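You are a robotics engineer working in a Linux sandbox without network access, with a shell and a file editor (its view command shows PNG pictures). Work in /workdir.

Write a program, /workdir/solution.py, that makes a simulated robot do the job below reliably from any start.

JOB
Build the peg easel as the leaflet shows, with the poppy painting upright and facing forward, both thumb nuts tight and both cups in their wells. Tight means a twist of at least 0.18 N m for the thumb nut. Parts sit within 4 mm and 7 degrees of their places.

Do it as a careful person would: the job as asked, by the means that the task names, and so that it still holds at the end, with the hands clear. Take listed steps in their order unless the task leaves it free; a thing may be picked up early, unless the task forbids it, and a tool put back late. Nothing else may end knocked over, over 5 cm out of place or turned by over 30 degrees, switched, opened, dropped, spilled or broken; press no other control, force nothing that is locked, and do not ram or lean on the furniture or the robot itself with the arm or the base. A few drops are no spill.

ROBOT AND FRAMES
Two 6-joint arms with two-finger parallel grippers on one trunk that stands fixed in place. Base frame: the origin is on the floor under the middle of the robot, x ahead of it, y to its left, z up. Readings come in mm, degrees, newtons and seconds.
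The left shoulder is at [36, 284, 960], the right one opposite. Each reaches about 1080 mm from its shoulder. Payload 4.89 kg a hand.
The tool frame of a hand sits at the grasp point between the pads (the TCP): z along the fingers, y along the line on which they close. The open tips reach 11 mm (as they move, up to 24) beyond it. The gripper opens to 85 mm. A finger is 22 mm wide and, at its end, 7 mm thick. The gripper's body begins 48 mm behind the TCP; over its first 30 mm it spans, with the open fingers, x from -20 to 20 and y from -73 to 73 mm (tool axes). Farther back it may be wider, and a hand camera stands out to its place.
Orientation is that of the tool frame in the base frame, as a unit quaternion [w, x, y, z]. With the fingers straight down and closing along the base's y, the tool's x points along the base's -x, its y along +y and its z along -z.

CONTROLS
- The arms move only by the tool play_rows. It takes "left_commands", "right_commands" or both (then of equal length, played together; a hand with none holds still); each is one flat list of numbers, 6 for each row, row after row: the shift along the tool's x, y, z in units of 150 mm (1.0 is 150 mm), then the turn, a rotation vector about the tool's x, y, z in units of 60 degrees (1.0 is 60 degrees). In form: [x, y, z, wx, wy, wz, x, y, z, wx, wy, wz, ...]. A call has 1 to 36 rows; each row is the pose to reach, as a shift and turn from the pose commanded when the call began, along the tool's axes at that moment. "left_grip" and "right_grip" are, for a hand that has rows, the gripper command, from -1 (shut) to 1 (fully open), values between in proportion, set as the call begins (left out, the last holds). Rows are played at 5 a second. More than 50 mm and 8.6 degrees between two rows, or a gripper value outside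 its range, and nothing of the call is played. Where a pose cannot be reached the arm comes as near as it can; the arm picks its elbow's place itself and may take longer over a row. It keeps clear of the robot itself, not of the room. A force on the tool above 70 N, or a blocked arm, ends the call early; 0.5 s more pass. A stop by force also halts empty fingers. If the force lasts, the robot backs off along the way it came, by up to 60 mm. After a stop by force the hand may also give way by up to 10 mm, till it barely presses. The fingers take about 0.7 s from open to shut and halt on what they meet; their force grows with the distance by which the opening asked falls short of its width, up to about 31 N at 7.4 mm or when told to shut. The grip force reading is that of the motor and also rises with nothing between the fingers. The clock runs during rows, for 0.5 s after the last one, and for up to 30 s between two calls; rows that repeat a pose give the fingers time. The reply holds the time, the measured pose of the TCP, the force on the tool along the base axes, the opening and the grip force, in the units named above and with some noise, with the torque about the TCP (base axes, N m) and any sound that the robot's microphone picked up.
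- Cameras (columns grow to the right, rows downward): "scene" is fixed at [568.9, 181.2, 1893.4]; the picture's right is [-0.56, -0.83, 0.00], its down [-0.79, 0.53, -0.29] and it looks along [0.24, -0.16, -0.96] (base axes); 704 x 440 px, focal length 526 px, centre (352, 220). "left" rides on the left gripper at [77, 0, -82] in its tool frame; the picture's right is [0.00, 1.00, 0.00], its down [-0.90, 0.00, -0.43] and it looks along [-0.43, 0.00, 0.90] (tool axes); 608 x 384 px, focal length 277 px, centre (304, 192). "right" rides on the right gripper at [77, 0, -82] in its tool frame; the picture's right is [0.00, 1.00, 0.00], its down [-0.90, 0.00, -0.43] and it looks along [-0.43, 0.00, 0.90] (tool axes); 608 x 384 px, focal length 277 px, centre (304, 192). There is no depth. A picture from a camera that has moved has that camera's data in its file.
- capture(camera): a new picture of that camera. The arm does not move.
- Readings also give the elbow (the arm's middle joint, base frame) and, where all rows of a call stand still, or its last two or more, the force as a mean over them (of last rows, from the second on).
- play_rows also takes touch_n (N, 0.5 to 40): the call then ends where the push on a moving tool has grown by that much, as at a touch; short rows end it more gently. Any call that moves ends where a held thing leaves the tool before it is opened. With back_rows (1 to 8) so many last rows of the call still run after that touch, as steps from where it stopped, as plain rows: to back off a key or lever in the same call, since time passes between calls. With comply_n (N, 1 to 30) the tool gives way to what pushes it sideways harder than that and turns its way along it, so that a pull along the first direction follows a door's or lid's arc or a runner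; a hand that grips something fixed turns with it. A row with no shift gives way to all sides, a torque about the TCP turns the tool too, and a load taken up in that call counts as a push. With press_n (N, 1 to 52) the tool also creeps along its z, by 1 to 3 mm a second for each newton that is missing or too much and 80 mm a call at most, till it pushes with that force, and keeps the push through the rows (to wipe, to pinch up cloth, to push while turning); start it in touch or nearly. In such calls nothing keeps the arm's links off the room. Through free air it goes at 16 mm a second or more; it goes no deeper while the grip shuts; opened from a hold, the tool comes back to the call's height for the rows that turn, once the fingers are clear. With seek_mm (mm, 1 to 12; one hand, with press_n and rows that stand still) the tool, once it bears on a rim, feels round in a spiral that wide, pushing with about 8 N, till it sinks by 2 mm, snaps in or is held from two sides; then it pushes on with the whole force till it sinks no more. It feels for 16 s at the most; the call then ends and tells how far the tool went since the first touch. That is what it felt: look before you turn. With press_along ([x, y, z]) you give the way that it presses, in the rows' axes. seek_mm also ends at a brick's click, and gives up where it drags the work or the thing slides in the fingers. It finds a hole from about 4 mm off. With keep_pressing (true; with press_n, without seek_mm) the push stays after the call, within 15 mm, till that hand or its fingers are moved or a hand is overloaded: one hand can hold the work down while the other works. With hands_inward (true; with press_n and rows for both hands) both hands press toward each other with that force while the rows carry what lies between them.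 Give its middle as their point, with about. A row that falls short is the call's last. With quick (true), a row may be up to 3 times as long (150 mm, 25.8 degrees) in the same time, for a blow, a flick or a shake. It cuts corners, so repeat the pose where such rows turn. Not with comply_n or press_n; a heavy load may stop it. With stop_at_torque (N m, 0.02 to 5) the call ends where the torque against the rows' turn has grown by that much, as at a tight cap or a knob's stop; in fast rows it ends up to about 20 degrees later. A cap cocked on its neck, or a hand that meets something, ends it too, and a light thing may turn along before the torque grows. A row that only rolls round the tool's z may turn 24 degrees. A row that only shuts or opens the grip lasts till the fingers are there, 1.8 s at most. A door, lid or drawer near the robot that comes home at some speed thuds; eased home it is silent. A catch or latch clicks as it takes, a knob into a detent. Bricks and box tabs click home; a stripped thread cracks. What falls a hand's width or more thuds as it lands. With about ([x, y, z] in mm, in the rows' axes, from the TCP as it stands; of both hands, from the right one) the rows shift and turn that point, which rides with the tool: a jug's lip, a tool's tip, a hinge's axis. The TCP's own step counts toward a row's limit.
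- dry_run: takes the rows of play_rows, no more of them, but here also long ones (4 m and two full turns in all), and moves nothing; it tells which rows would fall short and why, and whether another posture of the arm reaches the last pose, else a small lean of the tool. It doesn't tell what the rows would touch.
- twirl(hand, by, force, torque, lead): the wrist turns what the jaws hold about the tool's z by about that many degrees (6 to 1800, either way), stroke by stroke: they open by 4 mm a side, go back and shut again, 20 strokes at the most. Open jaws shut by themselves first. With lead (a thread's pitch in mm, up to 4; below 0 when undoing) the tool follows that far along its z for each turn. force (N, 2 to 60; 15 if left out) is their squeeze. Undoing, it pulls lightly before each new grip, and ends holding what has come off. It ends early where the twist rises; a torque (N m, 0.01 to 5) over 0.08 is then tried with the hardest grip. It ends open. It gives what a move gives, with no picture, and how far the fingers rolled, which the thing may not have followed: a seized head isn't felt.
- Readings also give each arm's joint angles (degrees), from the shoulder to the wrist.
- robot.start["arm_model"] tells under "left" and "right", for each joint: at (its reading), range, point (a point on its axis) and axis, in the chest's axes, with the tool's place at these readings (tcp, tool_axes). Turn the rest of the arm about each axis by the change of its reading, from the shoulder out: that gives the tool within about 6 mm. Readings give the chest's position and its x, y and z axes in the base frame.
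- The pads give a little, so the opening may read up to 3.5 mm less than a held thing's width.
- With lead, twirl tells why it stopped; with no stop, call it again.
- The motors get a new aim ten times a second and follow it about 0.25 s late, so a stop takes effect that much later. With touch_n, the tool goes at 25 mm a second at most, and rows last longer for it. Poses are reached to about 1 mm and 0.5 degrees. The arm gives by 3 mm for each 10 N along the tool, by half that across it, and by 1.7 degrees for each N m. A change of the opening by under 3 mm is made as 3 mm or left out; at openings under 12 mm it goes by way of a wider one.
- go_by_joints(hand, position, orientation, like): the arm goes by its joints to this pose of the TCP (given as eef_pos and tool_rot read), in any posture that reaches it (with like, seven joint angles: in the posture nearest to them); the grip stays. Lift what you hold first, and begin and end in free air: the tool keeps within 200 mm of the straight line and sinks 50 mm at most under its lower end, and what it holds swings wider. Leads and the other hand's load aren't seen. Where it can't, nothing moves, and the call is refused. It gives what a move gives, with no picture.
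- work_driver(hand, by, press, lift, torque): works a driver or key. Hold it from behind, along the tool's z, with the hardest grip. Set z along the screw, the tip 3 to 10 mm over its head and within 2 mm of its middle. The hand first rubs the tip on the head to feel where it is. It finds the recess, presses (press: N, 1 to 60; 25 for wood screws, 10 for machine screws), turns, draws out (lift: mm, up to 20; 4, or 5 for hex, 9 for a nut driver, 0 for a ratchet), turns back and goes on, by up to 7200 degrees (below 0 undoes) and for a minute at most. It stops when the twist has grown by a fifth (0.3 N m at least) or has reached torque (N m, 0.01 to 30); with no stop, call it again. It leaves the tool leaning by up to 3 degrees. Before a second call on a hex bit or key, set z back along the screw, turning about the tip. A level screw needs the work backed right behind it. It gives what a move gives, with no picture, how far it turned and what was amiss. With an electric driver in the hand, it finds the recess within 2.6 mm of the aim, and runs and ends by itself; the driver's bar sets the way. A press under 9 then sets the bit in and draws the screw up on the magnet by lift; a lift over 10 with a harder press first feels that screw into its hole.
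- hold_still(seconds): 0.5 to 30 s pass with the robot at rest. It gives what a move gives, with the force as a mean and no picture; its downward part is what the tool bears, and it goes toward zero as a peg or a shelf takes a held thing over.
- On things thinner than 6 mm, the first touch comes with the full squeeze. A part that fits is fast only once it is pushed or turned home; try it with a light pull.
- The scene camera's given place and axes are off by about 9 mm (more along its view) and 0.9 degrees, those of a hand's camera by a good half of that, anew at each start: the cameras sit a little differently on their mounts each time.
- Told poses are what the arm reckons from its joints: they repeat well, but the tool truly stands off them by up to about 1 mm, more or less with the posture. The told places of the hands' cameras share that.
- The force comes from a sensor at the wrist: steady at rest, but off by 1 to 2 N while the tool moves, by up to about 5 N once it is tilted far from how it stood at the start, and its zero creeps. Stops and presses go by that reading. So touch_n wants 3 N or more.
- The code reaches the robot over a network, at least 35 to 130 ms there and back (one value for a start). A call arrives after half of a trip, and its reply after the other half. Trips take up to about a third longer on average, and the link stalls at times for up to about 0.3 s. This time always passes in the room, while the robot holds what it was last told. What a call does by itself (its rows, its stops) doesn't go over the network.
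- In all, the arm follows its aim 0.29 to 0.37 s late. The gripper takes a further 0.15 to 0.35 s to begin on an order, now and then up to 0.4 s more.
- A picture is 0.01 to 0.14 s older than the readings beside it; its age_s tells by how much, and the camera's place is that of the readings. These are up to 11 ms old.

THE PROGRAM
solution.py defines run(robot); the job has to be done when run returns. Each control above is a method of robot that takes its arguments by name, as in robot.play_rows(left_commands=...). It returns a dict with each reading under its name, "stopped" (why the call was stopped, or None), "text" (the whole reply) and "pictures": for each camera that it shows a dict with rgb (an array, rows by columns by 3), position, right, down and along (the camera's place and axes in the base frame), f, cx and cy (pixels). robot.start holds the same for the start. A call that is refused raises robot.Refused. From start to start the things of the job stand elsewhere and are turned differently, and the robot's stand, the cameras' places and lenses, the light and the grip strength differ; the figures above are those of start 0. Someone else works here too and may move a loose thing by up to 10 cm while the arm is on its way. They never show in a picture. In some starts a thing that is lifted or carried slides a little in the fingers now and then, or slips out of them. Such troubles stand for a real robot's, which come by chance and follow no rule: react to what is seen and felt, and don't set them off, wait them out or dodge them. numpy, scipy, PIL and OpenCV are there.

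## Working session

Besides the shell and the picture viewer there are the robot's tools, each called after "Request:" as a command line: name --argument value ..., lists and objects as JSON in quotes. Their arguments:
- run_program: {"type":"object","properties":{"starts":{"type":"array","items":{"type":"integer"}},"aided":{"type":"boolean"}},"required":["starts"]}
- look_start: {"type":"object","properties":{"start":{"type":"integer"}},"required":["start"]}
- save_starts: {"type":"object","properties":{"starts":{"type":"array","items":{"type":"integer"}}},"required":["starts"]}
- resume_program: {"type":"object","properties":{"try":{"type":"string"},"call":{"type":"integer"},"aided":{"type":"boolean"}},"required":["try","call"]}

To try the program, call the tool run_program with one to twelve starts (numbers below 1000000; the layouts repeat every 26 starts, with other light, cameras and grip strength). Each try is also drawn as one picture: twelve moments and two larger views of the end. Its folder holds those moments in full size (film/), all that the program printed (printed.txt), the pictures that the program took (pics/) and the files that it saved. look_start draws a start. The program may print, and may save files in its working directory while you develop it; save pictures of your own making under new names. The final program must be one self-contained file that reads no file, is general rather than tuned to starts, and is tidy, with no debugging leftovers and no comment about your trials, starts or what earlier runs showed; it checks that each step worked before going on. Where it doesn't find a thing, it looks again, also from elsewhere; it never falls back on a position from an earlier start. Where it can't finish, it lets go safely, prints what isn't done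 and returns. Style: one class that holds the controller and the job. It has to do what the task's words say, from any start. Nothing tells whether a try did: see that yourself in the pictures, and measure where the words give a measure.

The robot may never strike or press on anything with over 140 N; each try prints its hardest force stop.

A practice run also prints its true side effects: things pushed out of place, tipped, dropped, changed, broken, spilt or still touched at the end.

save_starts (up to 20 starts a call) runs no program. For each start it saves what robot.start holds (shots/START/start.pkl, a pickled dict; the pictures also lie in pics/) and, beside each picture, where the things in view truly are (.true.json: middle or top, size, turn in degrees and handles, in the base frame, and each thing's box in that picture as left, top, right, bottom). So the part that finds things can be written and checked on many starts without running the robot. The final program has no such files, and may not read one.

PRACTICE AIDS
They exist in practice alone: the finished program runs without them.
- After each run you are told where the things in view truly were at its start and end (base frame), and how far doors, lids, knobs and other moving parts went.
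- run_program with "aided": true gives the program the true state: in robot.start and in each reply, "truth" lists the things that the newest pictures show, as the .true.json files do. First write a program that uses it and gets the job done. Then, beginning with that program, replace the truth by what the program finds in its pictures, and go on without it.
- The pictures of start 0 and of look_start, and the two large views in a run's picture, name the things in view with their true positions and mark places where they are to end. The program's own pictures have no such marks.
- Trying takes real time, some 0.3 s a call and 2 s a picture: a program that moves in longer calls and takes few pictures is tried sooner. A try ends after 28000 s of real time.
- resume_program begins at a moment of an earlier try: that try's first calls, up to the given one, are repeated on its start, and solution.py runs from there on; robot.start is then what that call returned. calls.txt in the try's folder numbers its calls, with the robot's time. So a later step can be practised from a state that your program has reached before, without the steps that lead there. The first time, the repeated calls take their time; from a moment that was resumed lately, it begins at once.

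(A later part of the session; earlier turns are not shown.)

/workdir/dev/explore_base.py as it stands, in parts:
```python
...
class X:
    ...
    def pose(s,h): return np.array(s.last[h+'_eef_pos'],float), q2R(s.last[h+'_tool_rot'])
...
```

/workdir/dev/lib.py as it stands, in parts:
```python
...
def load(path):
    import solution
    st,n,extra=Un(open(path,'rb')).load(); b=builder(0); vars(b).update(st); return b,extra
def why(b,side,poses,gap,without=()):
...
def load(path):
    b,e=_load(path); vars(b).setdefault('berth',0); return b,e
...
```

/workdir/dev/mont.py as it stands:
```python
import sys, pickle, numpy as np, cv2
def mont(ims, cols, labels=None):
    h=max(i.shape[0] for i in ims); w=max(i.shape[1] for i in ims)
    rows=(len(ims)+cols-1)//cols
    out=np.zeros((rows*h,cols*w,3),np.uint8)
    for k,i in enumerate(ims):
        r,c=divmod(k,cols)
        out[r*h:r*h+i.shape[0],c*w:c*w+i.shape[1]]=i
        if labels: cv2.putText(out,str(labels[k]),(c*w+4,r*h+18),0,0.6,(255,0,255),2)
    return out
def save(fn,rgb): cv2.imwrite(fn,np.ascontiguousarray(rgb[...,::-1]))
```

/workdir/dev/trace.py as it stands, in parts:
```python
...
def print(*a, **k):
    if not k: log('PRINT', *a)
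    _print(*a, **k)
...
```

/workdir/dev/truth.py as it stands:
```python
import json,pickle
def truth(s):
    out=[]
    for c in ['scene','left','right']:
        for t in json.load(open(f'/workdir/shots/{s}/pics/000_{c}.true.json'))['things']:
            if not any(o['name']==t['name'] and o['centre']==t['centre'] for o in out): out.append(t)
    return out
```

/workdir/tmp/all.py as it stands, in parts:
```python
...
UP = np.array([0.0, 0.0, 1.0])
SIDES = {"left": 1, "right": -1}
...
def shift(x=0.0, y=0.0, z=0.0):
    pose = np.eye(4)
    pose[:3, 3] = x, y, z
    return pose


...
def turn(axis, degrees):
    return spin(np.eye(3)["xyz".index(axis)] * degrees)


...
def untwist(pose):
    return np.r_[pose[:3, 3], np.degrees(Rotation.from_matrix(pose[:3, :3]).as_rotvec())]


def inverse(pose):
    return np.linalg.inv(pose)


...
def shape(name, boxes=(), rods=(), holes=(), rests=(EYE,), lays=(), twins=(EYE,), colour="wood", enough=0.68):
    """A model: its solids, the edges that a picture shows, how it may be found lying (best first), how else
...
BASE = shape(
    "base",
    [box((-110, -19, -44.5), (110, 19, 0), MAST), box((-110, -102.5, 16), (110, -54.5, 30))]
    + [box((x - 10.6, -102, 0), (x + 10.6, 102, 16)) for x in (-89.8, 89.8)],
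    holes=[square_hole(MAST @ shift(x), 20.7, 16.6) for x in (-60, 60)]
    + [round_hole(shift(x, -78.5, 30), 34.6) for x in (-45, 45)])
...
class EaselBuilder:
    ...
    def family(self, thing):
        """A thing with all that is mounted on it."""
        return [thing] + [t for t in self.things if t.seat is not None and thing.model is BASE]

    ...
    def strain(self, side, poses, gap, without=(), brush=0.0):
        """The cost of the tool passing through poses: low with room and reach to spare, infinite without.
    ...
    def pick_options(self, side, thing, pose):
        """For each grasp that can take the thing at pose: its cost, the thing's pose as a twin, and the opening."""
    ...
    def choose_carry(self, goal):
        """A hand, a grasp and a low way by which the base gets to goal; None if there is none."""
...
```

```bash
cd /workdir; awk -F'[][]' '$2>=490 && $2<=720' runs/080_start2054/log.txt | cut -c1-230 | head -130
```

```text
[490]      pegs 991.2 [[59.1, -2.4, 55.8], [-60.9, -3.4, 56.0]]
[491]      pegs 991.2 [[59.1, -2.4, 55.8], [-60.9, -3.4, 56.0]]
[491]   grip2 like 0.72 change [ 1.32 -0.03  0.58  0.14 -1.55 -0.08]
[491]   fit base [-0.01 -0.17 -0.42 -0.08 -0.06  0.03] part [-1.25  0.02 -0.64  0.27  1.58  0.09] like [0.95 0.   0.73 0.81] tops [-1.1  0.9 -0.2] [-1.1 -1.9 -0.3]
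[496]      pegs 1001.6 [[59.0, -1.9, 56.8], [-61.0, -3.0, 56.4]]
[497]      pegs 1001.6 [[59.0, -1.9, 56.8], [-61.0, -3.0, 56.4]]
[497]   grip2 like 0.7 change [-0.06  0.02 -0.73  0.32  0.47 -0.12]
[497]   fit base [ 0.01 -0.29 -0.6   0.04 -0.03  0.  ] part [ 0.05 -0.06  0.36 -0.84 -0.1   0.01] like [0.93 0.37 0.   0.69 0.91 0.86] tops [-1.7  1.6 -0.4] [ 2.  -2.9 -0.3]
[500]      pegs 1005.7 [[58.9, -1.5, 57.2], [-61.1, -2.6, 56.6]]
[501]      pegs 1005.7 [[58.9, -1.5, 57.2], [-61.1, -2.6, 56.6]]
[501]   fit base [-0.44  0.12  0.19 -0.03 -0.   -0.02] part [-0.   -0.02 -0.01 -0.16  0.02 -0.01] like [0.95 0.44 0.   0.7  0.92 0.86] tops [-1.6  1.5 -0.4] [ 2.2 -3.  -0.3]
[501]   aligned [ 0.03 -0.12  0.4  -0.01 -0.06  0.03]
[502]     l  {'touch_n': 5} pos [ 734.8   -3.2 1049.5] F [ 1.  -0.3  0.2] T [ 0.07  0.17 -0.02] gap 23.9 stopped in row 7 (left hand): TOUCH 
[502]   left 30.2
[503]      pegs 1008.4 [[59.4, -1.6, 57.0], [-59.7, -2.7, 56.4]]
[504]      pegs 1008.4 [[59.4, -1.6, 57.0], [-59.7, -2.7, 56.4]]
[504]   grip2 like 0.8 change [-0.28  0.16 -0.18 -0.11  1.51  0.11]
[504]   fit base [-0.01  0.09 -0.05 -0.12 -0.01 -0.  ] part [-0.04 -0.16  0.07 -0.11 -0.01 -0.17] like [0.96 0.43 0.7  0.89] tops [-0.3  0.  -0. ] [ 0.1 -0.5  0. ]
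[505]     l  {'press_n': 8, 'press_along': [0.0, 0.01, 1.0]} pos [ 735.8   -3.  1046.6] F [-0.4 -0.3  5. ] T [0.32 0.12 0.04] gap 23.9  
[507]      pegs 1011.9 [[59.2, -3.2, 55.8], [-59.9, -3.3, 55.8]]
[508]      pegs 1011.9 [[59.2, -3.2, 55.8], [-59.9, -3.3, 55.8]]
[508]   grip2 like 0.73 change [-0.3  -0.13 -0.48 -0.17  2.15 -0.18]
[508]   fit base [-0.02 -0.03 -0.29 -0.12 -0.04 -0.  ] part [-0.33 -0.    0.45 -0.09 -0.04 -0.05] like [0.95 0.42 0.64 0.9 ] tops [-0.4  0.3 -0.1] [ 0.1 -0.5  0. ]
[508]   entered True 26.2
[509]     l  {'touch_n': 6} pos [ 737.2   -3.1 1038. ] F [ 0.2 -0.7  1.9] T [ 0.01  0.16 -0.07] gap 23.9 stopped in row 6 (left hand): TOUCH 
[509]   left 17.7
[510]     l  {'press_n': 9, 'press_along': [0.04, 0.0, 1.0], 'comply_n': 2} pos [ 737.3   -3.3 1037.9] F [-0.7 -0.5  7.8] T [ 0.15  0.19 -0.03] gap 23.9  
[512]      pegs 1017.4 [[59.2, -3.4, 56.0], [-59.9, -3.5, 55.9]]
[513]      pegs 1017.4 [[59.2, -3.4, 56.0], [-59.9, -3.5, 55.9]]
[513]   grip2 like 0.46 change [-1.8  -0.35 -2.8   0.45  8.42  0.51]
[513]   fit base [-0.05 -0.37  0.34 -0.28  0.14  0.01] part [ 0.45  0.35  1.36 -0.41  1.19 -0.29] like [0.96 0.4  0.61 0.83] tops [ 0.1 -0.4  0.2] [-0.2 -0.4 -0.1]
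[514]     l  {'touch_n': 11} pos [ 738.    -2.3 1036.8] F [ 1.  -0.8  1.3] T [-0.03  0.24 -0.1 ] gap 23.9 stopped in row 6 (left hand): TOUCH 
[514]   left 17.6
[515]     l  {'press_n': 13, 'press_along': [0.11, 0.0, 0.99], 'comply_n': 2} pos [ 737.8   -3.3 1036.4] F [-1.2 -0.3 12.1] T [-0.01  0.18 -0.12] gap 23.9  
[517]      pegs 1023.1 [[59.4, -3.1, 55.7], [-59.6, -4.1, 55.3]]
[518]      pegs 1023.1 [[59.4, -3.1, 55.7], [-59.6, -4.1, 55.3]]
[518]   grip2 like 0.72 change [-0.85 -0.1  -1.01  0.17  5.08 -0.28]
[518]   fit base [ 0.01  0.07 -0.04 -0.02  0.03  0.01] part [ 0.05 -0.01 -0.01 -0.11  0.04  0.05] like [0.91 0.42 0.63 0.85] tops [-0.3 -0.4 -0.1] [ 1.2 -0.3  0.1]
[519]     l  {'touch_n': 16} pos [ 738.2   -2.  1034.5] F [0.7 0.  1.2] T [-0.07  0.19 -0.1 ] gap 23.9 stopped in row 7 (left hand): TOUCH 
[519]   left 17.2
[520]     l  {'press_n': 17, 'press_along': [0.21, -0.0, 0.98], 'comply_n': 2} pos [ 738.9   -3.5 1034. ] F [-1.8  0.1 15.4] T [-0.07  0.28 -0.12] gap 23.9  
[522]      pegs 1028.8 [[59.3, -3.0, 56.0], [-59.7, -4.0, 56.0]]
[523]      pegs 1028.8 [[59.3, -3.0, 56.0], [-59.7, -4.0, 56.0]]
[523]   grip2 like 0.81 change [-1.06  0.32 -1.06  0.23  6.15  0.22]
[523]   fit base [-0.02  0.09  0.39 -0.07  0.   -0.08] part [-0.04  0.01  0.05 -0.17 -0.01  0.07] like [0.9  0.43 0.72 0.84] tops [-2.3 -0.3  0.2] [-0.1 -0.1 -0.2]
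[524]     l  {'touch_n': 21} pos [ 741.8    1.1 1021.3] F [-4.  -1.5 24.5] T [-0.15  0.26 -0.18] gap 23.9  
[525]   left 6.4
[526]     l  {'press_n': 21, 'press_along': [0.43, 0.0, 0.9], 'comply_n': 2} pos [ 741.7    1.  1021.2] F [-3.  -1.5 21.2] T [-0.18  0.28 -0.19] gap 23.9  
[528]      pegs 1037.5 [[59.3, -3.8, 56.3], [-60.8, -5.5, 57.0]]
[529]      pegs 1037.5 [[59.3, -3.8, 56.3], [-60.8, -5.5, 57.0]]
[529]   grip2 like 0.29 change [-1.27 -0.41  1.43  0.92 -0.33  0.96]
[529]   fit base [-0.5  -0.33  0.13 -0.14 -0.07 -0.22] part [ 0.34 -0.74 -0.35  0.2   0.06  0.61] like [0.84 0.36 0.09 0.42] tops [-2.1  0.5  0.4] [-0.6 -0.1 -0.1]
[529] SETBACK in observe : the easel is not where it was
[529] PRINT Setback: the easel is not where it was.
[530]   SHORT left [ 733.99    1.04 1059.13] (np.float64(8.60195394772674), np.float64(0.8001120951304735))
[534]      pegs 1053.2 [[61.8, 12.7, 60.3], [-55.5, -8.2, 56.4]]
[536]   SHORT right [ 500. -470. 1160.] (np.float64(3.4885527085026014), np.float64(0.3800558118977648))
[541]      pegs 1074.5 [[61.8, 12.7, 60.3], [-55.5, -8.2, 56.4]]
[541] FIND AGAIN base [801.15  -8.11 768.8 ] yaw 89.4 tilt 0.2
[545]      pegs 1083.7 [[64.0, 10.2, 60.0], [-53.8, -7.7, 56.7]]
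[547]      pegs 1086.7 [[64.0, 10.2, 60.0], [-53.8, -7.7, 56.7]]
[552]      pegs 1100.5 [[64.0, 10.2, 60.0], [-53.8, -7.7, 56.7]]
[552] survey; known ['base', 'parts board', 'parts board', 'ledge', 'holder', 'painting', 'upright', 'upright', 'rail', 'peg block', 'cup', 'cup', 'nut', 'nut', 'peg', 'peg', 'rack']
[553]   SHORT left [ 720.96  152.2  1116.65] (np.float64(6.661832251219284), np.float64(0.9250179459977527))
[559]      pegs 1118.2 [[64.0, 10.2, 60.0], [-53.8, -7.7, 56.7]]
[561]      pegs 1121.7 [[64.0, 10.2, 60.0], [-53.8, -7.7, 56.7]]
[564]      pegs 1128.5 [[64.0, 10.2, 60.0], [-53.8, -7.7, 56.7]]
[564] survey; known ['base', 'parts board', 'parts board', 'ledge', 'holder', 'painting', 'upright', 'upright', 'rail', 'peg block', 'cup', 'cup', 'nut', 'nut', 'peg', 'peg', 'rack']
[566]      pegs 1136.1 [[64.0, 10.2, 60.0], [-53.8, -7.7, 56.7]]
[569]      pegs 1141.7 [[64.0, 10.2, 60.0], [-53.8, -7.7, 56.7]]
[573]      pegs 1151.1 [[64.0, 10.2, 60.0], [-53.8, -7.7, 56.7]]
[575]      pegs 1154.0 [[64.0, 10.2, 60.0], [-53.8, -7.7, 56.7]]
[575] SETBACK in find_again : the base cannot be found
[575] PRINT Setback: the base cannot be found.
[577]      pegs 1164.5 [[64.0, 10.2, 60.0], [-53.8, -7.7, 56.7]]
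[577]   grip like 0.12 change [ 5.22 -0.02  4.09  0.03 -1.15 -0.35]
[579]     l  {'touch_n': 4} pos [758.6 452.5 800.4] F [ 0.4 -0.4  1.7] T [ 0.22 -0.04 -0.01] gap 23.9 stopped in row 5 (left hand): TOUCH 
[586]      pegs 1186.1 [[64.0, 10.2, 60.0], [-53.8, -7.7, 56.7]]
[593]      pegs 1207.7 [[64.0, 10.2, 60.0], [-53.8, -7.7, 56.7]]
[593] FIND AGAIN base [801.23  -7.34 769.01] yaw 90.1 tilt 0.3
[595]      pegs 1210.7 [[63.6, 9.6, 59.7], [-54.4, -6.9, 56.7]]
[597]      pegs 1214.3 [[63.6, 9.6, 59.7], [-54.4, -6.9, 56.7]]
[599]      pegs 1217.9 [[63.6, 9.6, 59.7], [-54.4, -6.9, 56.7]]
[599] survey; known ['base', 'parts board', 'parts board', 'ledge', 'holder', 'painting', 'upright', 'upright', 'rail', 'peg block', 'cup', 'cup', 'nut', 'nut', 'peg', 'peg', 'rack']
[603]      pegs 1228.5 [[63.6, 9.6, 59.7], [-54.4, -6.9, 56.7]]
[605]      pegs 1232.0 [[63.6, 9.6, 59.7], [-54.4, -6.9, 56.7]]
[608]      pegs 1235.5 [[63.6, 9.6, 59.7], [-54.4, -6.9, 56.7]]
[612]      pegs 1245.2 [[63.6, 9.6, 59.7], [-54.4, -6.9, 56.7]]
[614]      pegs 1247.8 [[63.6, 9.6, 59.7], [-54.4, -6.9, 56.7]]
[617]      pegs 1254.5 [[63.6, 9.6, 59.7], [-54.4, -6.9, 56.7]]
[619]      pegs 1258.0 [[63.6, 9.6, 59.7], [-54.4, -6.9, 56.7]]
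[622]      pegs 1264.8 [[63.6, 9.6, 59.7], [-54.4, -6.9, 56.7]]
[622] survey; known ['base', 'parts board', 'parts board', 'ledge', 'holder', 'painting', 'upright', 'upright', 'rail', 'peg block', 'cup', 'cup', 'nut', 'nut', 'peg', 'peg', 'rack']
[625]      pegs 1275.9 [[63.6, 9.6, 59.7], [-54.4, -6.9, 56.7]]
[627]      pegs 1279.9 [[63.6, 9.6, 59.7], [-54.4, -6.9, 56.7]]
[630]      pegs 1288.1 [[63.6, 9.6, 59.7], [-54.4, -6.9, 56.7]]
[632]      pegs 1290.8 [[63.6, 9.6, 59.7], [-54.4, -6.9, 56.7]]
[635]      pegs 1297.7 [[63.6, 9.6, 59.7], [-54.4, -6.9, 56.7]]
[637]      pegs 1301.6 [[63.6, 9.6, 59.7], [-54.4, -6.9, 56.7]]
[639]      pegs 1304.1 [[63.6, 9.6, 59.7], [-54.4, -6.9, 56.7]]
[642]      pegs 1313.0 [[63.6, 9.6, 59.7], [-54.4, -6.9, 56.7]]
[645]      pegs 1318.0 [[63.6, 9.6, 59.7], [-54.4, -6.9, 56.7]]
[645]   found base [792.48  -0.68 768.98] yaw 97.7 tilt 0.2
[648]      pegs 1331.3 [[58.8, -6.7, 56.7], [-60.4, -7.8, 56.3]]
[655]      pegs 1353.9 [[58.8, -6.7, 56.7], [-60.4, -7.8, 56.3]]
[655] inspect right base [791.78  -0.94 768.72] yaw 97.8 tilt 0.2 like 0.91 2
[655] === install rail t 1353.9 real 1420
[657]      pegs 1358.1 [[59.0, -7.6, 56.7], [-60.2, -8.4, 56.4]]
[660]      pegs 1364.8 [[59.0, -7.6, 56.7], [-60.2, -8.4, 56.4]]
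[660] FIND AGAIN rail [755.83 448.78 773.7 ] yaw 43.5 tilt 24.7
[662]      pegs 1366.8 [[59.0, -7.6, 56.7], [-60.2, -8.4, 56.4]]
[665]      pegs 1372.6 [[59.0, -7.6, 56.7], [-60.2, -8.4, 56.4]]
[667]      pegs 1375.8 [[59.0, -7.6, 56.7], [-60.2, -8.4, 56.4]]
[667]   found rail [760.8  454.58 747.91] yaw 44.1 tilt 0.4
[669]      pegs 1379.1 [[59.0, -7.6, 56.7], [-60.2, -8.4, 56.4]]
[672]      pegs 1385.5 [[59.0, -7.6, 56.7], [-60.2, -8.4, 56.4]]
[672] inspect left rail [760.05 454.97 749.28] yaw 44.1 tilt 3.5 like 0.81 2
[672] grasp left rail cost 2.1 open 38 tip [-20.    0.    2.5] z [ 0.  0. -1.] x [1. 0. 0.] 
[675]      pegs 1390.9 [[59.0, -7.6, 56.7], [-60.2, -8.4, 56.4]]
[675]   last look rail [0.95 0.95 0.89] points 121
[677]     l  {'touch_n': 6} pos [773.8 468.7 765.1] F [ 0.4 -0.4  0.1] T [ 0.11  0.03 -0.02] gap 38.4  
[678]     l  {'left_grip': -1.0} pos [773.8 468.8 765.1] F [ 0.4 -0.3  0.2] T [ 0.08  0.02 -0.03] gap 23.9  
[680]      pegs 1397.3 [[59.0, -7.6, 56.7], [-60.2, -8.4, 56.4]]
[680]   grip like 0.81 change [-0.82  0.78  0.52  0.17 -0.47  0.55]
[684]      pegs 1406.6 [[59.0, -7.6, 56.7], [-60.2, -8.4, 56.4]]
[684]   grip like 0.78 change [ 0.07 -0.05  0.38  0.09 -0.73 -0.24]
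[689]      pegs 1419.9 [[59.0, -7.6, 56.7], [-60.2, -8.4, 56.4]]
[690]      pegs 1419.9 [[59.0, -7.6, 56.7], [-60.2, -8.4, 56.4]]
[690]   grip2 like 0.64 change [ 2.53 -0.01 -3.11  0.07  1.4   0.38]
[690]   fit base [-0.25 -0.26 -0.66 -0.11 -0.04  0.03] part [-1.45 -0.    1.26  0.14 -0.24 -0.15] like [0.94 0.   0.7  0.73] tops [ 0.1  0.4 -0.1] [-1.  -0.8 -0.3]
```

```bash
cd /workdir; python3 - <<'E'
import cv2,numpy as np
d='runs/080_start2054/'
ims=[cv2.imread(d+f'o{n:04d}_fit.jpg') for n in (501,508,513,529)]
ims=[cv2.resize(i[:,:2432],None,fx=.7,fy=.7) for i in ims]
cv2.imwrite('tmp/v1.png',np.vstack(ims))
E
awk -F'[][]' '$2>=800' runs/080_start2054/log.txt | grep -v "stroke\|back t" | cut -c1-200 | head -90
```

```text
[800]      pegs 1623.4 [[59.1, -8.9, 55.2], [-60.2, -10.3, 55.1]]
[800]   fit base [ 0.13 -1.46 -0.37 -0.08  0.06 -0.26] part  like [0.87 0.81 0.95 0.88] tops [ 1.7 -1.6 -0. ] [ 0.6 -0.   0.2]
[800]   fit base [ 0.04  0.01 -0.09 -0.02  0.03  0.  ] part [-1.43  2.03  5.66  2.31 -1.88  0.02] like [0.87 0.81 0.95 0.87 0.84 0.   0.79 0.88] tops [ 1.2 -0.9 -0. ] [ 0.6 -0.4  0.1]
[802]     l  {'touch_n': 6} pos [763.5 102.  838.8] F [2.5 2.7 3.1] T [ 0.29  0.32 -0.47] gap 68.5  
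[803]     l  {'left_grip': -1.0} pos [763.6 102.1 839.1] F [2.1 2.5 3.4] T [ 0.32  0.27 -0.44] gap 54.0  
[806]     r  {'touch_n': 6} pos [ 732.9  -68.5 1044.5] F [-0.2  0.3  0.5] T [-0.08 -0.01 -0.01] gap 33.6  
[808]     r  {'stop_at_torque': 0.12, 'right_grip': -0.51} pos [ 733.5  -68.5 1043.6] F [-0.4  0.1  0.5] T [-0.16 -0.12  0.  ] gap 25.2  
[810]     r  {'stop_at_torque': 0.12, 'right_grip': -0.51} pos [ 733.6  -68.8 1042.6] F [ 0.  -0.2  0.2] T [-0.15 -0.13 -0.02] gap 25.2  
[812]     r  {'stop_at_torque': 0.12, 'right_grip': -0.51} pos [ 733.5  -68.7 1042.2] F [-0.4  0.7  0.6] T [-0.1  -0.04  0.  ] gap 25.2  
[814]     r  {'stop_at_torque': 0.12, 'right_grip': -0.51} pos [ 733.8  -68.5 1040.9] F [-0.6  1.1  0.6] T [-0.11 -0.07  0.  ] gap 25.2  
[816]     r  {'stop_at_torque': 0.12, 'right_grip': -0.51} pos [ 734.1  -68.7 1039.9] F [-0.3  0.5  0.3] T [-0.12  0.   -0.01] gap 25.2  
[818]     r  {'stop_at_torque': 0.12, 'right_grip': -0.51} pos [ 734.3  -68.6 1038.9] F [-0.5  0.2  0.1] T [-0.12 -0.12  0.  ] gap 25.2  
[820]     r  {'stop_at_torque': 0.12, 'right_grip': -0.51} pos [ 734.6  -69.1 1039.4] F [-0.1 -1.1  0. ] T [-0.14 -0.12 -0.05] gap 25.2 stopped in row 9 (right hand): the torque grew by the amount ask
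[825]   tightened True t 1715.4
[828]      pegs 1719.3 [[58.9, -6.5, 56.3], [-60.6, -9.4, 55.7]]
[830]      pegs 1723.0 [[58.9, -6.5, 56.3], [-60.6, -9.4, 55.7]]
[830]   fit base [0.21 1.2  0.34 0.27 0.01 0.12] part  like [0.9  0.96] tops [ 0.3 -0.6  0.1] [-0.3  0.3 -0.1]
[830]   fit base [ 0.05 -0.02 -0.15 -0.08 -0.1   0.02] part [-0.6   0.64 -0.46 -0.65 -0.37 -0.1 ] like [0.91 0.96 0.86 0.79] tops [0.1 0.1 0.1] [ 0.1  0.  -0. ]
[830] EXAMINED nut like 0.85 height -0.5 miss [0.7] lean 1.3 HOME
[830]     TRUE thumb nut [947.0, 404.0, 747.0] 102.0 0 on mast [ 379.4 -210.2  -58.1]
[830]     TRUE thumb nut [739.0, -70.0, 1017.0] -48.0 12 on mast [-61.4  -1.2 262.7]
[833]      pegs 1728.1 [[58.8, -7.4, 55.8], [-60.7, -10.1, 55.4]]
[836]      pegs 1733.7 [[58.8, -7.4, 55.8], [-60.7, -10.1, 55.4]]
[836]   fit base [-1.82 -3.09 -0.51 -0.51  0.15 -0.08] part  like [0.79 0.72] tops [-1.7 -2.  -0.4] [-0.6 -0.6  0.4]
[836]   fit base [-0.18  0.02 -0.03  0.    0.01  0.01] part [-0.17 -0.03  3.01  0.14 -3.73  0.01] like [0.79 0.72 0.55 0.34] tops [-1.8 -1.9 -0.4] [-0.5 -0.6  0.4]
[836] EXAMINED peg like 0.57 height 3.0 miss [0.9] lean 3.2 not home
[836]     TRUE easel peg [771.0, 56.0, 816.0] 105.0 82 on mast [60.6 -5.2 57.1]
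[836]     TRUE easel peg [790.0, -62.0, 816.0] -109.0 82 on mast [-58.9  -7.9  56.3]
[836] PULL
[836]   hands right 1 7.4 peg [-0.87  0.   -0.48] [-0.48  0.    0.87] grip [ 0.   -0.37  0.93] [ 0.   -0.93 -0.37]
[844]      pegs 1755.3 [[60.6, -5.2, 57.1], [-58.9, -7.9, 56.3]]
[845]      pegs 1755.3 [[60.6, -5.2, 57.1], [-58.9, -7.9, 56.3]]
[845]   fit base [ 1.37  1.76 -0.04  0.23 -0.36 -0.1 ] part  like [0.89 0.92 0.79 0.69] tops [-1.  -1.4 -0.1] [-0.4 -0.3  0.2]
[845]   fit base [ 0.03  0.02 -0.    0.    0.   -0.  ] part [-0.22 -0.61  3.02  0.59 -3.62  0.01] like [0.89 0.92 0.79 0.69 0.27 0.   0.56 0.32] tops [-1.1 -1.4 -0.1] [-0.4 -0.3  0.2]
[848]     l  {'touch_n': 6} pos [762.4 108.6 839. ] F [2.4 2.9 2.4] T [ 0.18  0.28 -0.45] gap 68.5  
[849]     l  {'left_grip': -1.0} pos [762.5 108.8 838.9] F [2.6 3.3 5.2] T [ 0.16  0.28 -0.48] gap 54.0  
[852]     r  {'touch_n': 6} pos [728.8  51.  808.4] F [1.  4.4 2.2] T [-0.22  0.4  -0.57] gap 12.8  
[853]     r  {'touch_n': 3} pos [730.1  50.8 808.7] F [0.2 3.9 2.1] T [-0.21  0.4  -0.52] gap 12.8 stopped in row 6 (right hand): TOUCH 
[854]     r  {'right_grip': -1.0} pos [729.9  50.9 808.7] F [1.2 4.4 2.2] T [-0.22  0.39 -0.57] gap 5.7  
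[855]     r  {'touch_n': 4} pos [728.   50.1 807.7] F [0.5 3.1 2.8] T [-0.21  0.4  -0.61] gap 5.7 stopped in row 7 (right hand): TOUCH 
[864]      pegs 1791.7 [[59.0, -3.2, 56.1], [-59.9, -9.6, 56.4]]
[866]      pegs 1795.6 [[59.0, -3.2, 56.1], [-59.9, -9.6, 56.4]]
[866]   fit base [-1.69 -2.05 -0.08 -0.34  0.32  0.2 ] part  like [0.73 0.8 ] tops [ 0.1 -0.7 -0. ] [ 0.1  0.2 -0.1]
[866]   fit base [ 0.02  0.04  0.03  0.01 -0.01  0.02] part [ 0.08  0.31 -0.23 -0.97 -0.21  0.1 ] like [0.73 0.8  0.34 0.65] tops [ 0.1 -0.7 -0. ] [ 0.1  0.1 -0. ]
[866] EXAMINED peg like 0.59 height -0.1 miss [0.4] lean 1.2 HOME
[866]     TRUE easel peg [768.0, 55.0, 815.0] 107.0 80 on mast [60.4 -2.  56.9]
[866]     TRUE easel peg [790.0, -62.0, 816.0] -112.0 82 on mast [-58.5  -7.8  56.6]
[872]      pegs 1813.6 [[60.4, -2.0, 56.9], [-58.5, -7.8, 56.6]]
[875]      pegs 1819.5 [[60.4, -2.0, 56.9], [-58.5, -7.8, 56.6]]
[875]   fit base [ 1.93  4.03  0.76  0.54 -0.13  0.25] part  like [0.82 0.74] tops [-0.3  0.1  0.6] [-3.1  1.8  0.3]
[875]   fit base [ 0.03 -0.05 -0.    0.02  0.01 -0.04] part [-0.    0.36  3.13 -1.87 -3.13 -0.04] like [0.83 0.74 0.37 0.22] tops [-0.5  0.2  0.5] [ 0.  -0.7  0.3]
[875] EXAMINED peg like 0.52 height 5.0 miss [0.4] lean 2.6 not home
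[875]     TRUE easel peg [768.0, 55.0, 815.0] 107.0 80 on mast [58.6 -5.2 55.2]
[875]     TRUE easel peg [790.0, -62.0, 816.0] -112.0 82 on mast [-60.3 -10.6  55.2]
[875] PULL
[875]   hands left -1 7.6 peg [ 0.87  0.   -0.48] [0.48 0.   0.87] grip [ 0.   -0.37  0.93] [ 0.   -0.93 -0.37]
[877]   SHORT left [ 500.  470. 1040.] (np.float64(3.4496376621320564), np.float64(0.5954298482254804))
[887]      pegs 1850.1 [[58.6, -5.2, 55.2], [-60.3, -10.6, 55.2]]
[888]      pegs 1850.1 [[58.6, -5.2, 55.2], [-60.3, -10.6, 55.2]]
[888]   fit base [-0.6  -2.8   0.99  0.03 -0.25 -0.03] part  like [0.78 0.96 0.83 0.74] tops [-0.1  0.2  0.6] [ 1.1 -0.9  0.5]
[888]   fit base [-0.01 -0.02  0.   -0.    0.01 -0.  ] part [ 0.28  0.59  4.94 -1.9  -2.34 -0.02] like [0.78 0.96 0.82 0.74 0.26 0.   0.52 0.23] tops [-0.1  0.2  0.6] [ 1.2 -1.   0.5]
[891]     r  {'touch_n': 6} pos [ 794.9 -115.6  839.1] F [1.4 0.5 1.1] T [-0.18  0.12  0.15] gap 68.0  
[892]     r  {'right_grip': -1.0} pos [ 794.9 -115.9  839.1] F [1.6 0.6 1.3] T [-0.21  0.15  0.2 ] gap 54.4  
[895]     l  {'touch_n': 6} pos [746.5 -68.1 810.3] F [4.3 0.  3. ] T [-0.03  0.59  0.05] gap 12.8  
[896]     l  {'touch_n': 3} pos [748.6 -68.  810.7] F [3.3 0.2 2.8] T [-0.04  0.64 -0.01] gap 12.8 stopped in row 7 (left hand): TOUCH 
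[897]     l  {'left_grip': -1.0} pos [748.4 -68.  810.5] F [4.5 0.4 3.3] T [-0.02  0.62 -0.01] gap 0.0  
[906]      pegs 1884.6 [[60.2, -4.2, 54.1], [-61.1, -12.4, 54.1]]
[908]      pegs 1888.7 [[60.2, -4.2, 54.1], [-61.1, -12.4, 54.1]]
[908]   fit base [ 1.42  0.94 -1.31 -0.01  0.24  0.4 ] part  like [0.79 0.77] tops [ 0.6 -0.5 -0. ] [-0.2 -0.7 -0. ]
[908]   fit base [ 0.01 -0.01 -0.01 -0.01  0.01  0.  ] part [-1.43  1.2   3.72 -0.03 -0.57  0.03] like [0.79 0.77 0.23 0.49] tops [ 0.4 -0.5 -0. ] [-0.2 -0.7 -0. ]
[908] EXAMINED peg like 0.58 height 8.8 miss [0.6] lean 2.9 not home
[908]     TRUE easel peg [770.0, 56.0, 815.0] 106.0 81 on mast [58.6 -5.8 55.4]
[908]     TRUE easel peg [795.0, -63.0, 816.0] -109.0 83 on mast [-62.8 -13.1  55. ]
[911]      pegs 1894.6 [[58.6, -5.8, 55.4], [-62.8, -13.1, 55.0]]
[914]      pegs 1902.6 [[58.6, -5.8, 55.4], [-62.8, -13.1, 55.0]]
[914]   fit base [-0.97  0.36  0.1  -0.09  0.06 -0.18] part  like [0.94 0.67] tops [-0.3  0.   0.1] [-0.6  0.5 -0.1]
[914]   fit base [ 0.05 -0.01 -0.11 -0.02  0.01 -0.01] part [-3.09  0.77 -1.25 -0.08 -0.38 -0.07] like [0.93 0.67 0.7  0.83] tops [-0.7 -0.1  0.2] [-0.7  0.4 -0. ]
[914] EXAMINED painting like 0.86 height -0.1 miss [2.9 2.8] lean 0.9 not home
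[914]     TRUE poppy field painting [771.0, -8.0, 908.0] 98.0 12 on mast [ -4.1 -17.5 148.1]
[914]   aside -3.5 True
[914]     TRUE canvas ledge [780.0, -3.0, 838.0] 98.0 12 on mast [ -0.5 -12.3  77.6]
[914]     TRUE top canvas holder [751.0, -8.0, 973.0] 99.0 12 on mast [ -1.2 -11.8 215.8]
[914] NUDGE -3.5
[915]     r  {'right_grip': -1.0} pos [ 682.1   19.5 1034.8] F [-0.3  1.7  1.4] T [-0.17  0.09 -0.11] gap 0.0  
[919]     r  {'right_grip': -1.0} pos [ 797.9 -167.   887.9] F [1.7 1.4 1.6] T [-0.32  0.19  0.21] gap 0.0  
[920]     r  {'touch_n': 4} pos [ 792.7 -128.2  888. ] F [1.6 0.8 1.5] T [-0.26  0.16  0.17] gap 0.0  
[921]     r  {'touch_n': 4} pos [ 790.8 -118.8  888.2] F [ 1.6 -0.9  1.7] T [-0.18  0.12  0.16] gap 0.0  
[925]      pegs 1929.3 [[59.3, -6.1, 55.4], [-61.0, -13.9, 54.8]]
[928]      pegs 1936.1 [[59.3, -6.1, 55.4], [-61.0, -13.9, 54.8]]
[928]   fit base [ 0.81  0.32 -0.35  0.13 -0.12  0.19] part  like [0.97 0.91] tops [ 1.  -1.4 -0.1] [0.5 0.3 0.2]
```

View /workdir/tmp/v1.png

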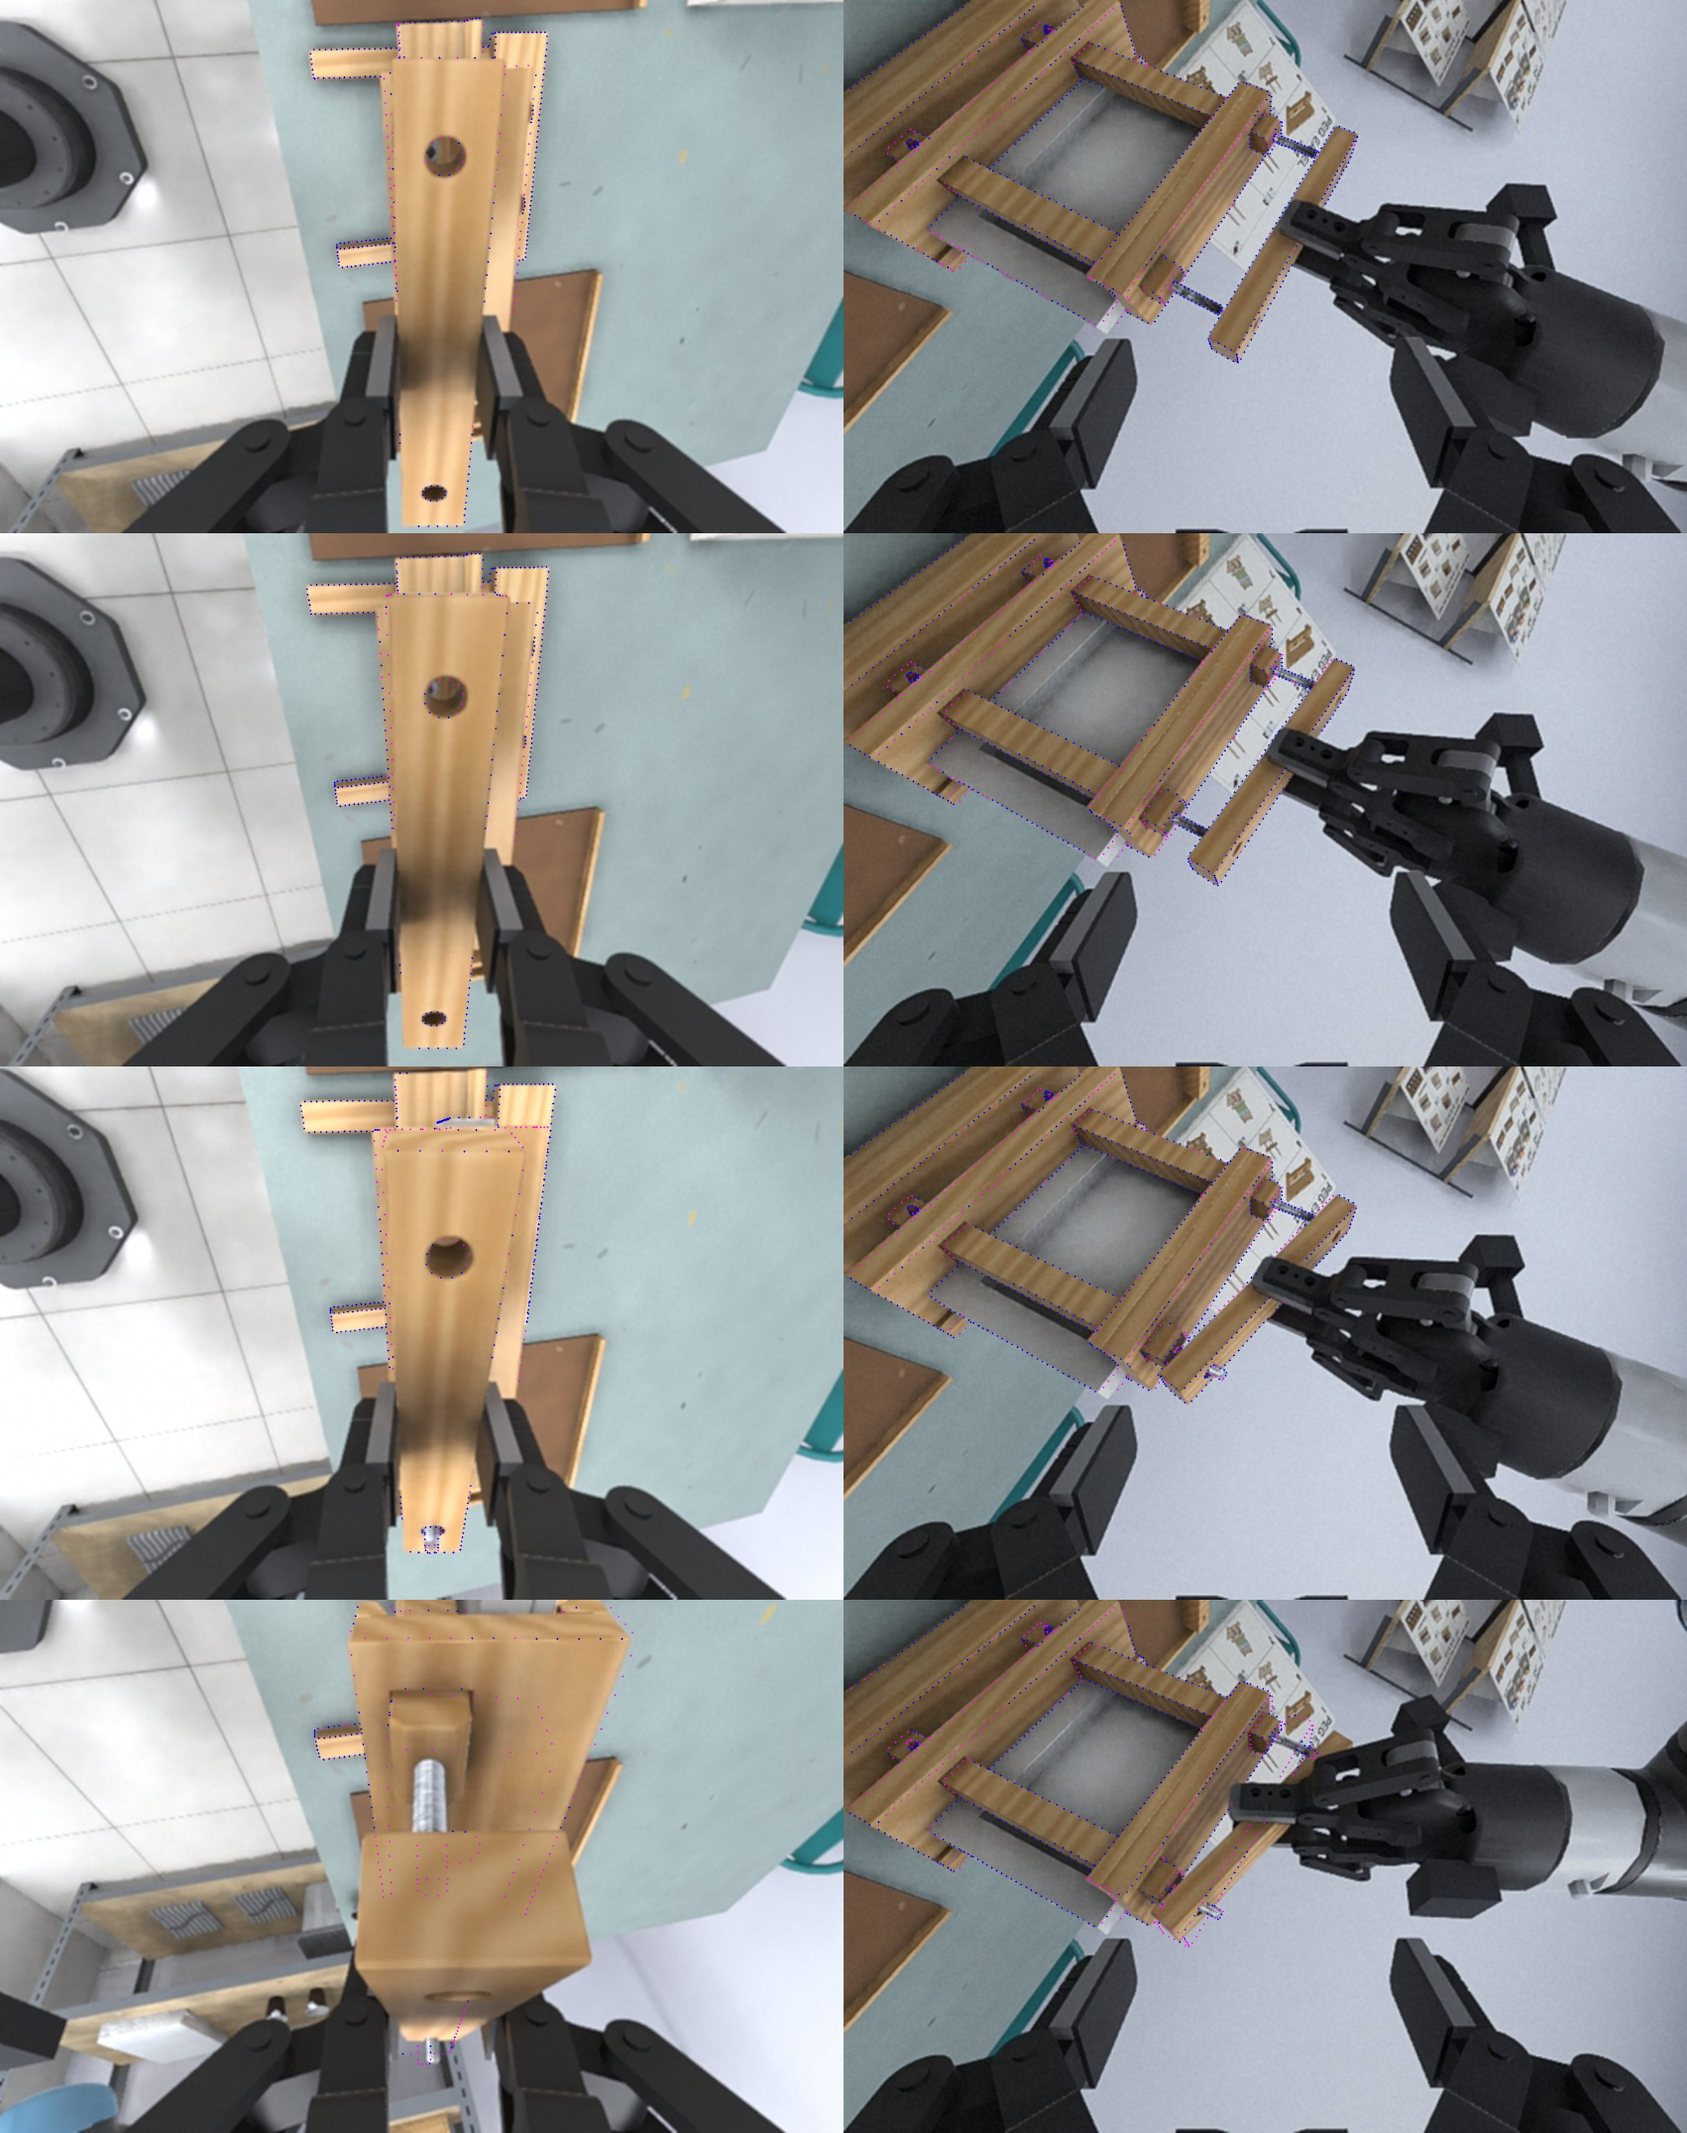

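```bash
cd /workdir; export OMP_NUM_THREADS=1 OPENBLAS_NUM_THREADS=1
cat > tmp/car.py <<'E'
exec(open('/workdir/dev/lib.py').read())
for ck in ('c0392_move','c0477_move'):
    b,_=load(f'/workdir/runs/080_start2056/{ck}.pkl'); base=b.base; goal=b.site; fam=b.family(base)
    if '392' in ck: base.pose=shift(-.2,-2.4)@base.pose
    print(ck,b.choose_carry(goal) is not None)
    rotation = untwist(inverse(base.pose) @ goal)[5]
    lift,early=14,1
    steps = np.linspace(0, 1, 6 + int(abs(rotation) / 8))
    way = [shift(*(goal - base.pose)[:3, 3] * t ** early + lift * UP) @ base.pose @ turn("z", rotation * t) for t in steps]+[goal]
    for side in SIDES:
        for index,(cost,_,opening) in b.pick_options(side,base,base.pose).items():
            if index<20: continue
            g=BASE.grasps[index]; path=[p@g.pose for p in way]+[goal@g.pose@shift(z=-60)]
            w1=why(b,side,path,opening,fam); s1=b.strain(side,path,opening,fam)
            st,base.pose=base.pose,goal; w2=why(b,side,path[-3:],opening,fam[:1]); s2=b.strain(side,path[-3:],opening,fam[:1]); base.pose=st
            print(side,index,round(cost,1),opening,s1,s2,'|',str(w1)[:150],'|',str(w2)[:120])
E
python3 tmp/car.py; awk -F'[][]' '$2>=636 && $2<=640' runs/080_start2057/log.txt | cut -c1-260;  awk -F'[][]' '$2>=658 && $2<=668' runs/080_start2057/log.txt | cut -c1-200
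```

```text
c0392_move False
left 20 13.8 54 2.148014592266424 inf | (np.float64(64.6), 'table', 7, array([-11.,  27.,  20.]), np.float64(0.0)) | (np.float64(-0.7), 'peg', 1, array([ -0.,  56., -76.]), np.float64(18.0))
left 21 13.7 54 2.095137499709351 inf | (np.float64(64.6), 'table', 7, array([11., 27., 20.]), np.float64(0.0)) | (np.float64(-0.7), 'peg', 1, array([  0., -56., -76.]), np.float64(18.0))
right 22 15.1 54 inf inf | (np.float64(-15.4), 'painting', 7, array([ 138.,   67., -354.]), np.float64(70.0)) | (np.float64(-15.4), 'painting', 1, array([ 138.,   67., -354.]), np.float64(70.0))
right 23 15.1 54 inf inf | (np.float64(-15.4), 'painting', 7, array([-138.,  -67., -354.]), np.float64(70.0)) | (np.float64(-15.4), 'painting', 1, array([-138.,  -67., -354.]), np.float64(70.0))
c0477_move False
left 20 15.8 54 inf inf | reach [191. -99. -99. -99. 174. 166. 156. 145. 133. 119. 106.  91.  76.  60.  43.  26.   8.   8.  16.] [  26.   58.   80.  184.   94. -176.] | (np.float64(-0.7), 'peg', 1, array([ -0.,  56., -76.]), np.float64(18.0))
left 21 13.5 54 1.9771967874615917 inf | (np.float64(44.0), 'cup', 5, array([ 121.,   60., -266.]), np.float64(70.0)) | (np.float64(-0.7), 'peg', 1, array([  0., -56., -76.]), np.float64(18.0))
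right 20 13.8 54 inf inf | reach [227. 212. 196. 180. 164. 149. 133. 117. 101.  84.  68.  52.  37.  22.   8. -99. -99. -99. -99.] [ 20.  87.   0.  61. 128. -51.] | reach [-99. -99. -99.] [ 19.  87.   0.  58. 126. -46.]
right 21 13.5 54 inf inf | reach [227. 212. 196. 180. 164. 149. 133. 117. 101.  84.  68.  52.  37.  22.   8. -99. -99. -99. -99.] [ 20.  87.   0.  61. 128. 129.] | reach [-99. -99. -99.] [ 19.  87.   0.  58. 126. 134.]
[637]      pegs 1308.5 [[-60.3, -4.6, 55.7], [60.0, -4.3, 55.7]]
[637]   fit base [ 0.72 -0.75 -0.06 -0.06  0.23  0.15] part  like [0.87 0.77] tops [ 0.3 -0.6 -0.1] [-0.3 -0.1 -0.3]
[637]   fit base [-0.35 -0.07 -0.22  0.01  0.    0.05] part [ 3.37  1.14 -0.26  0.17 -0.17  0.11] like [0.85 0.78 0.45 0.37] tops [ 0.1 -0.6 -0.1] [ 0.   0.  -0.2]
[637] EXAMINED painting like 0.41 height -0.2 miss [3.4 3.5] lean 0.2 not home
[637]     TRUE poppy field painting [737.0, -5.0, 908.0] 86.0 12 on mast [  2.3 -15.6 148.8]
[637]   aside 3.1 True
[637]     TRUE canvas ledge [746.0, -10.0, 838.0] 86.0 12 on mast [-1.8 -9.7 78.4]
[637]     TRUE top canvas holder [718.0, -7.0, 973.0] 87.0 12 on mast [ -1.2 -11.1 216.3]
[637] NUDGE 3.1
[638]     l  {'left_grip': -1.0} pos [ 688.1  -99.6 1040.8] F [-6.8  7.1 27.3] T [0.69 0.17 0.  ] gap 3.2  
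[638]   SHORT left [ 691.27 -102.03 1026.53] (np.float64(14.816895387813398), np.float64(1.0728289989296844))
[639]     l  {} pos [ 673.6  -87.7 1068.8] F [ 0.4 -0.4 -1. ] T [ 0.14 -0.06  0.05] gap 0.0 stopped in row 3 (left hand): the held thing left the tool 
[639] SETBACK in travel : the left arm was stopped: stopped in row 3 (left hand): the held thing left the tool; the commanded pose is now the measured one
[639] PRINT Setback: the left arm was stopped: stopped in row 3 (left hand): the held thing left the tool; the commanded pose is now the measured one.
[658]      pegs 1360.8 [[-60.3, -4.8, 55.8], [59.0, -5.0, 56.1]]
[658]   fit base [ 0.76 -1.29  0.65  0.03 -0.16  0.01] part  like [0.84 0.95] tops [ 0.2 -0.  -0.1] [0.5 0.4 0.2]
[658]   fit base [-0.66 -0.12 -0.57 -0.    0.11 -0.01] part [ 3.38  1.5   0.29  0.17 -0.02  0.28] like [0.84 0.95 0.4  0.76] tops [0.1 0.2 0.1] [ 0.3  0.6 -0.1]
[658] EXAMINED painting like 0.75 height 0.3 miss [3.6 3.8] lean 0.2 not home
[658]     TRUE poppy field painting [738.0, -5.0, 908.0] 86.0 12 on mast [  3.2 -16.1 148.6]
[658]   aside 3.4 True
[658]     TRUE canvas ledge [746.0, -10.0, 838.0] 86.0 12 on mast [-1.1 -9.3 78.4]
[658]     TRUE top canvas holder [718.0, -7.0, 973.0] 87.0 12 on mast [ -0.3 -10.5 216.3]
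[658] NUDGE 3.4
[659]     l  {'left_grip': -1.0} pos [ 716.8  -30.5 1064.8] F [ 0.9  1.4 -0.6] T [-0.16  0.13 -0.04] gap 0.0  
[664]     l  {'left_grip': -1.0} pos [753.2 154.8 887. ] F [ 0.2  0.4 -0.6] T [-0.1   0.09 -0.01] gap 0.0  
[665]     l  {'touch_n': 4} pos [751.2 116.2 887.3] F [-0.6  1.3 -0.7] T [-0.15  0.04  0.07] gap 0.0  
[666]     l  {'touch_n': 4} pos [750.2 106.9 887. ] F [ 0.   2.4 -0.8] T [-0.16  0.05  0.04] gap 0.0  
```

```bash
cd /workdir; python3 - <<'E'
import cv2,numpy as np
d='runs/080_start2056/'
import glob
fs=sorted(glob.glob(d+'o03[56]*.jpg')); print(fs)
ims=[cv2.imread(f) for f in fs]
W=2432
ims=[np.hstack([i,np.zeros((768,max(0,W-i.shape[1]),3),np.uint8)])[:,:W] for i in ims]
top=np.hstack([ims[0][:,:1216],ims[1][:,:1216]])
cv2.imwrite('tmp/v1.png',cv2.resize(np.vstack([top]+ims[2:5]),None,fx=.6,fy=.6))
E
sed -n 348,369p runs/080_start2056/calls.txt | tr '\n' ';'
```

```text
['runs/080_start2056/o0350_grip.jpg', 'runs/080_start2056/o0353_grip.jpg', 'runs/080_start2056/o0358_fit.jpg', 'runs/080_start2056/o0364_fit.jpg', 'runs/080_start2056/o0368_fit.jpg']
348 737.4 s play_rows;349 738.9 s play_rows;350 739.0 s capture;351 743.7 s play_rows;352 745.8 s play_rows;353 745.8 s capture;354 747.0 s play_rows;355 751.5 s play_rows;356 754.4 s play_rows;357 754.4 s capture;358 754.4 s capture;359 757.5 s play_rows;360 759.4 s play_rows;361 762.9 s play_rows;362 765.0 s play_rows;363 765.0 s capture;364 765.1 s capture;365 767.6 s play_rows;366 769.5 s play_rows;367 769.5 s capture;368 769.6 s capture;369 772.0 s play_rows;
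```

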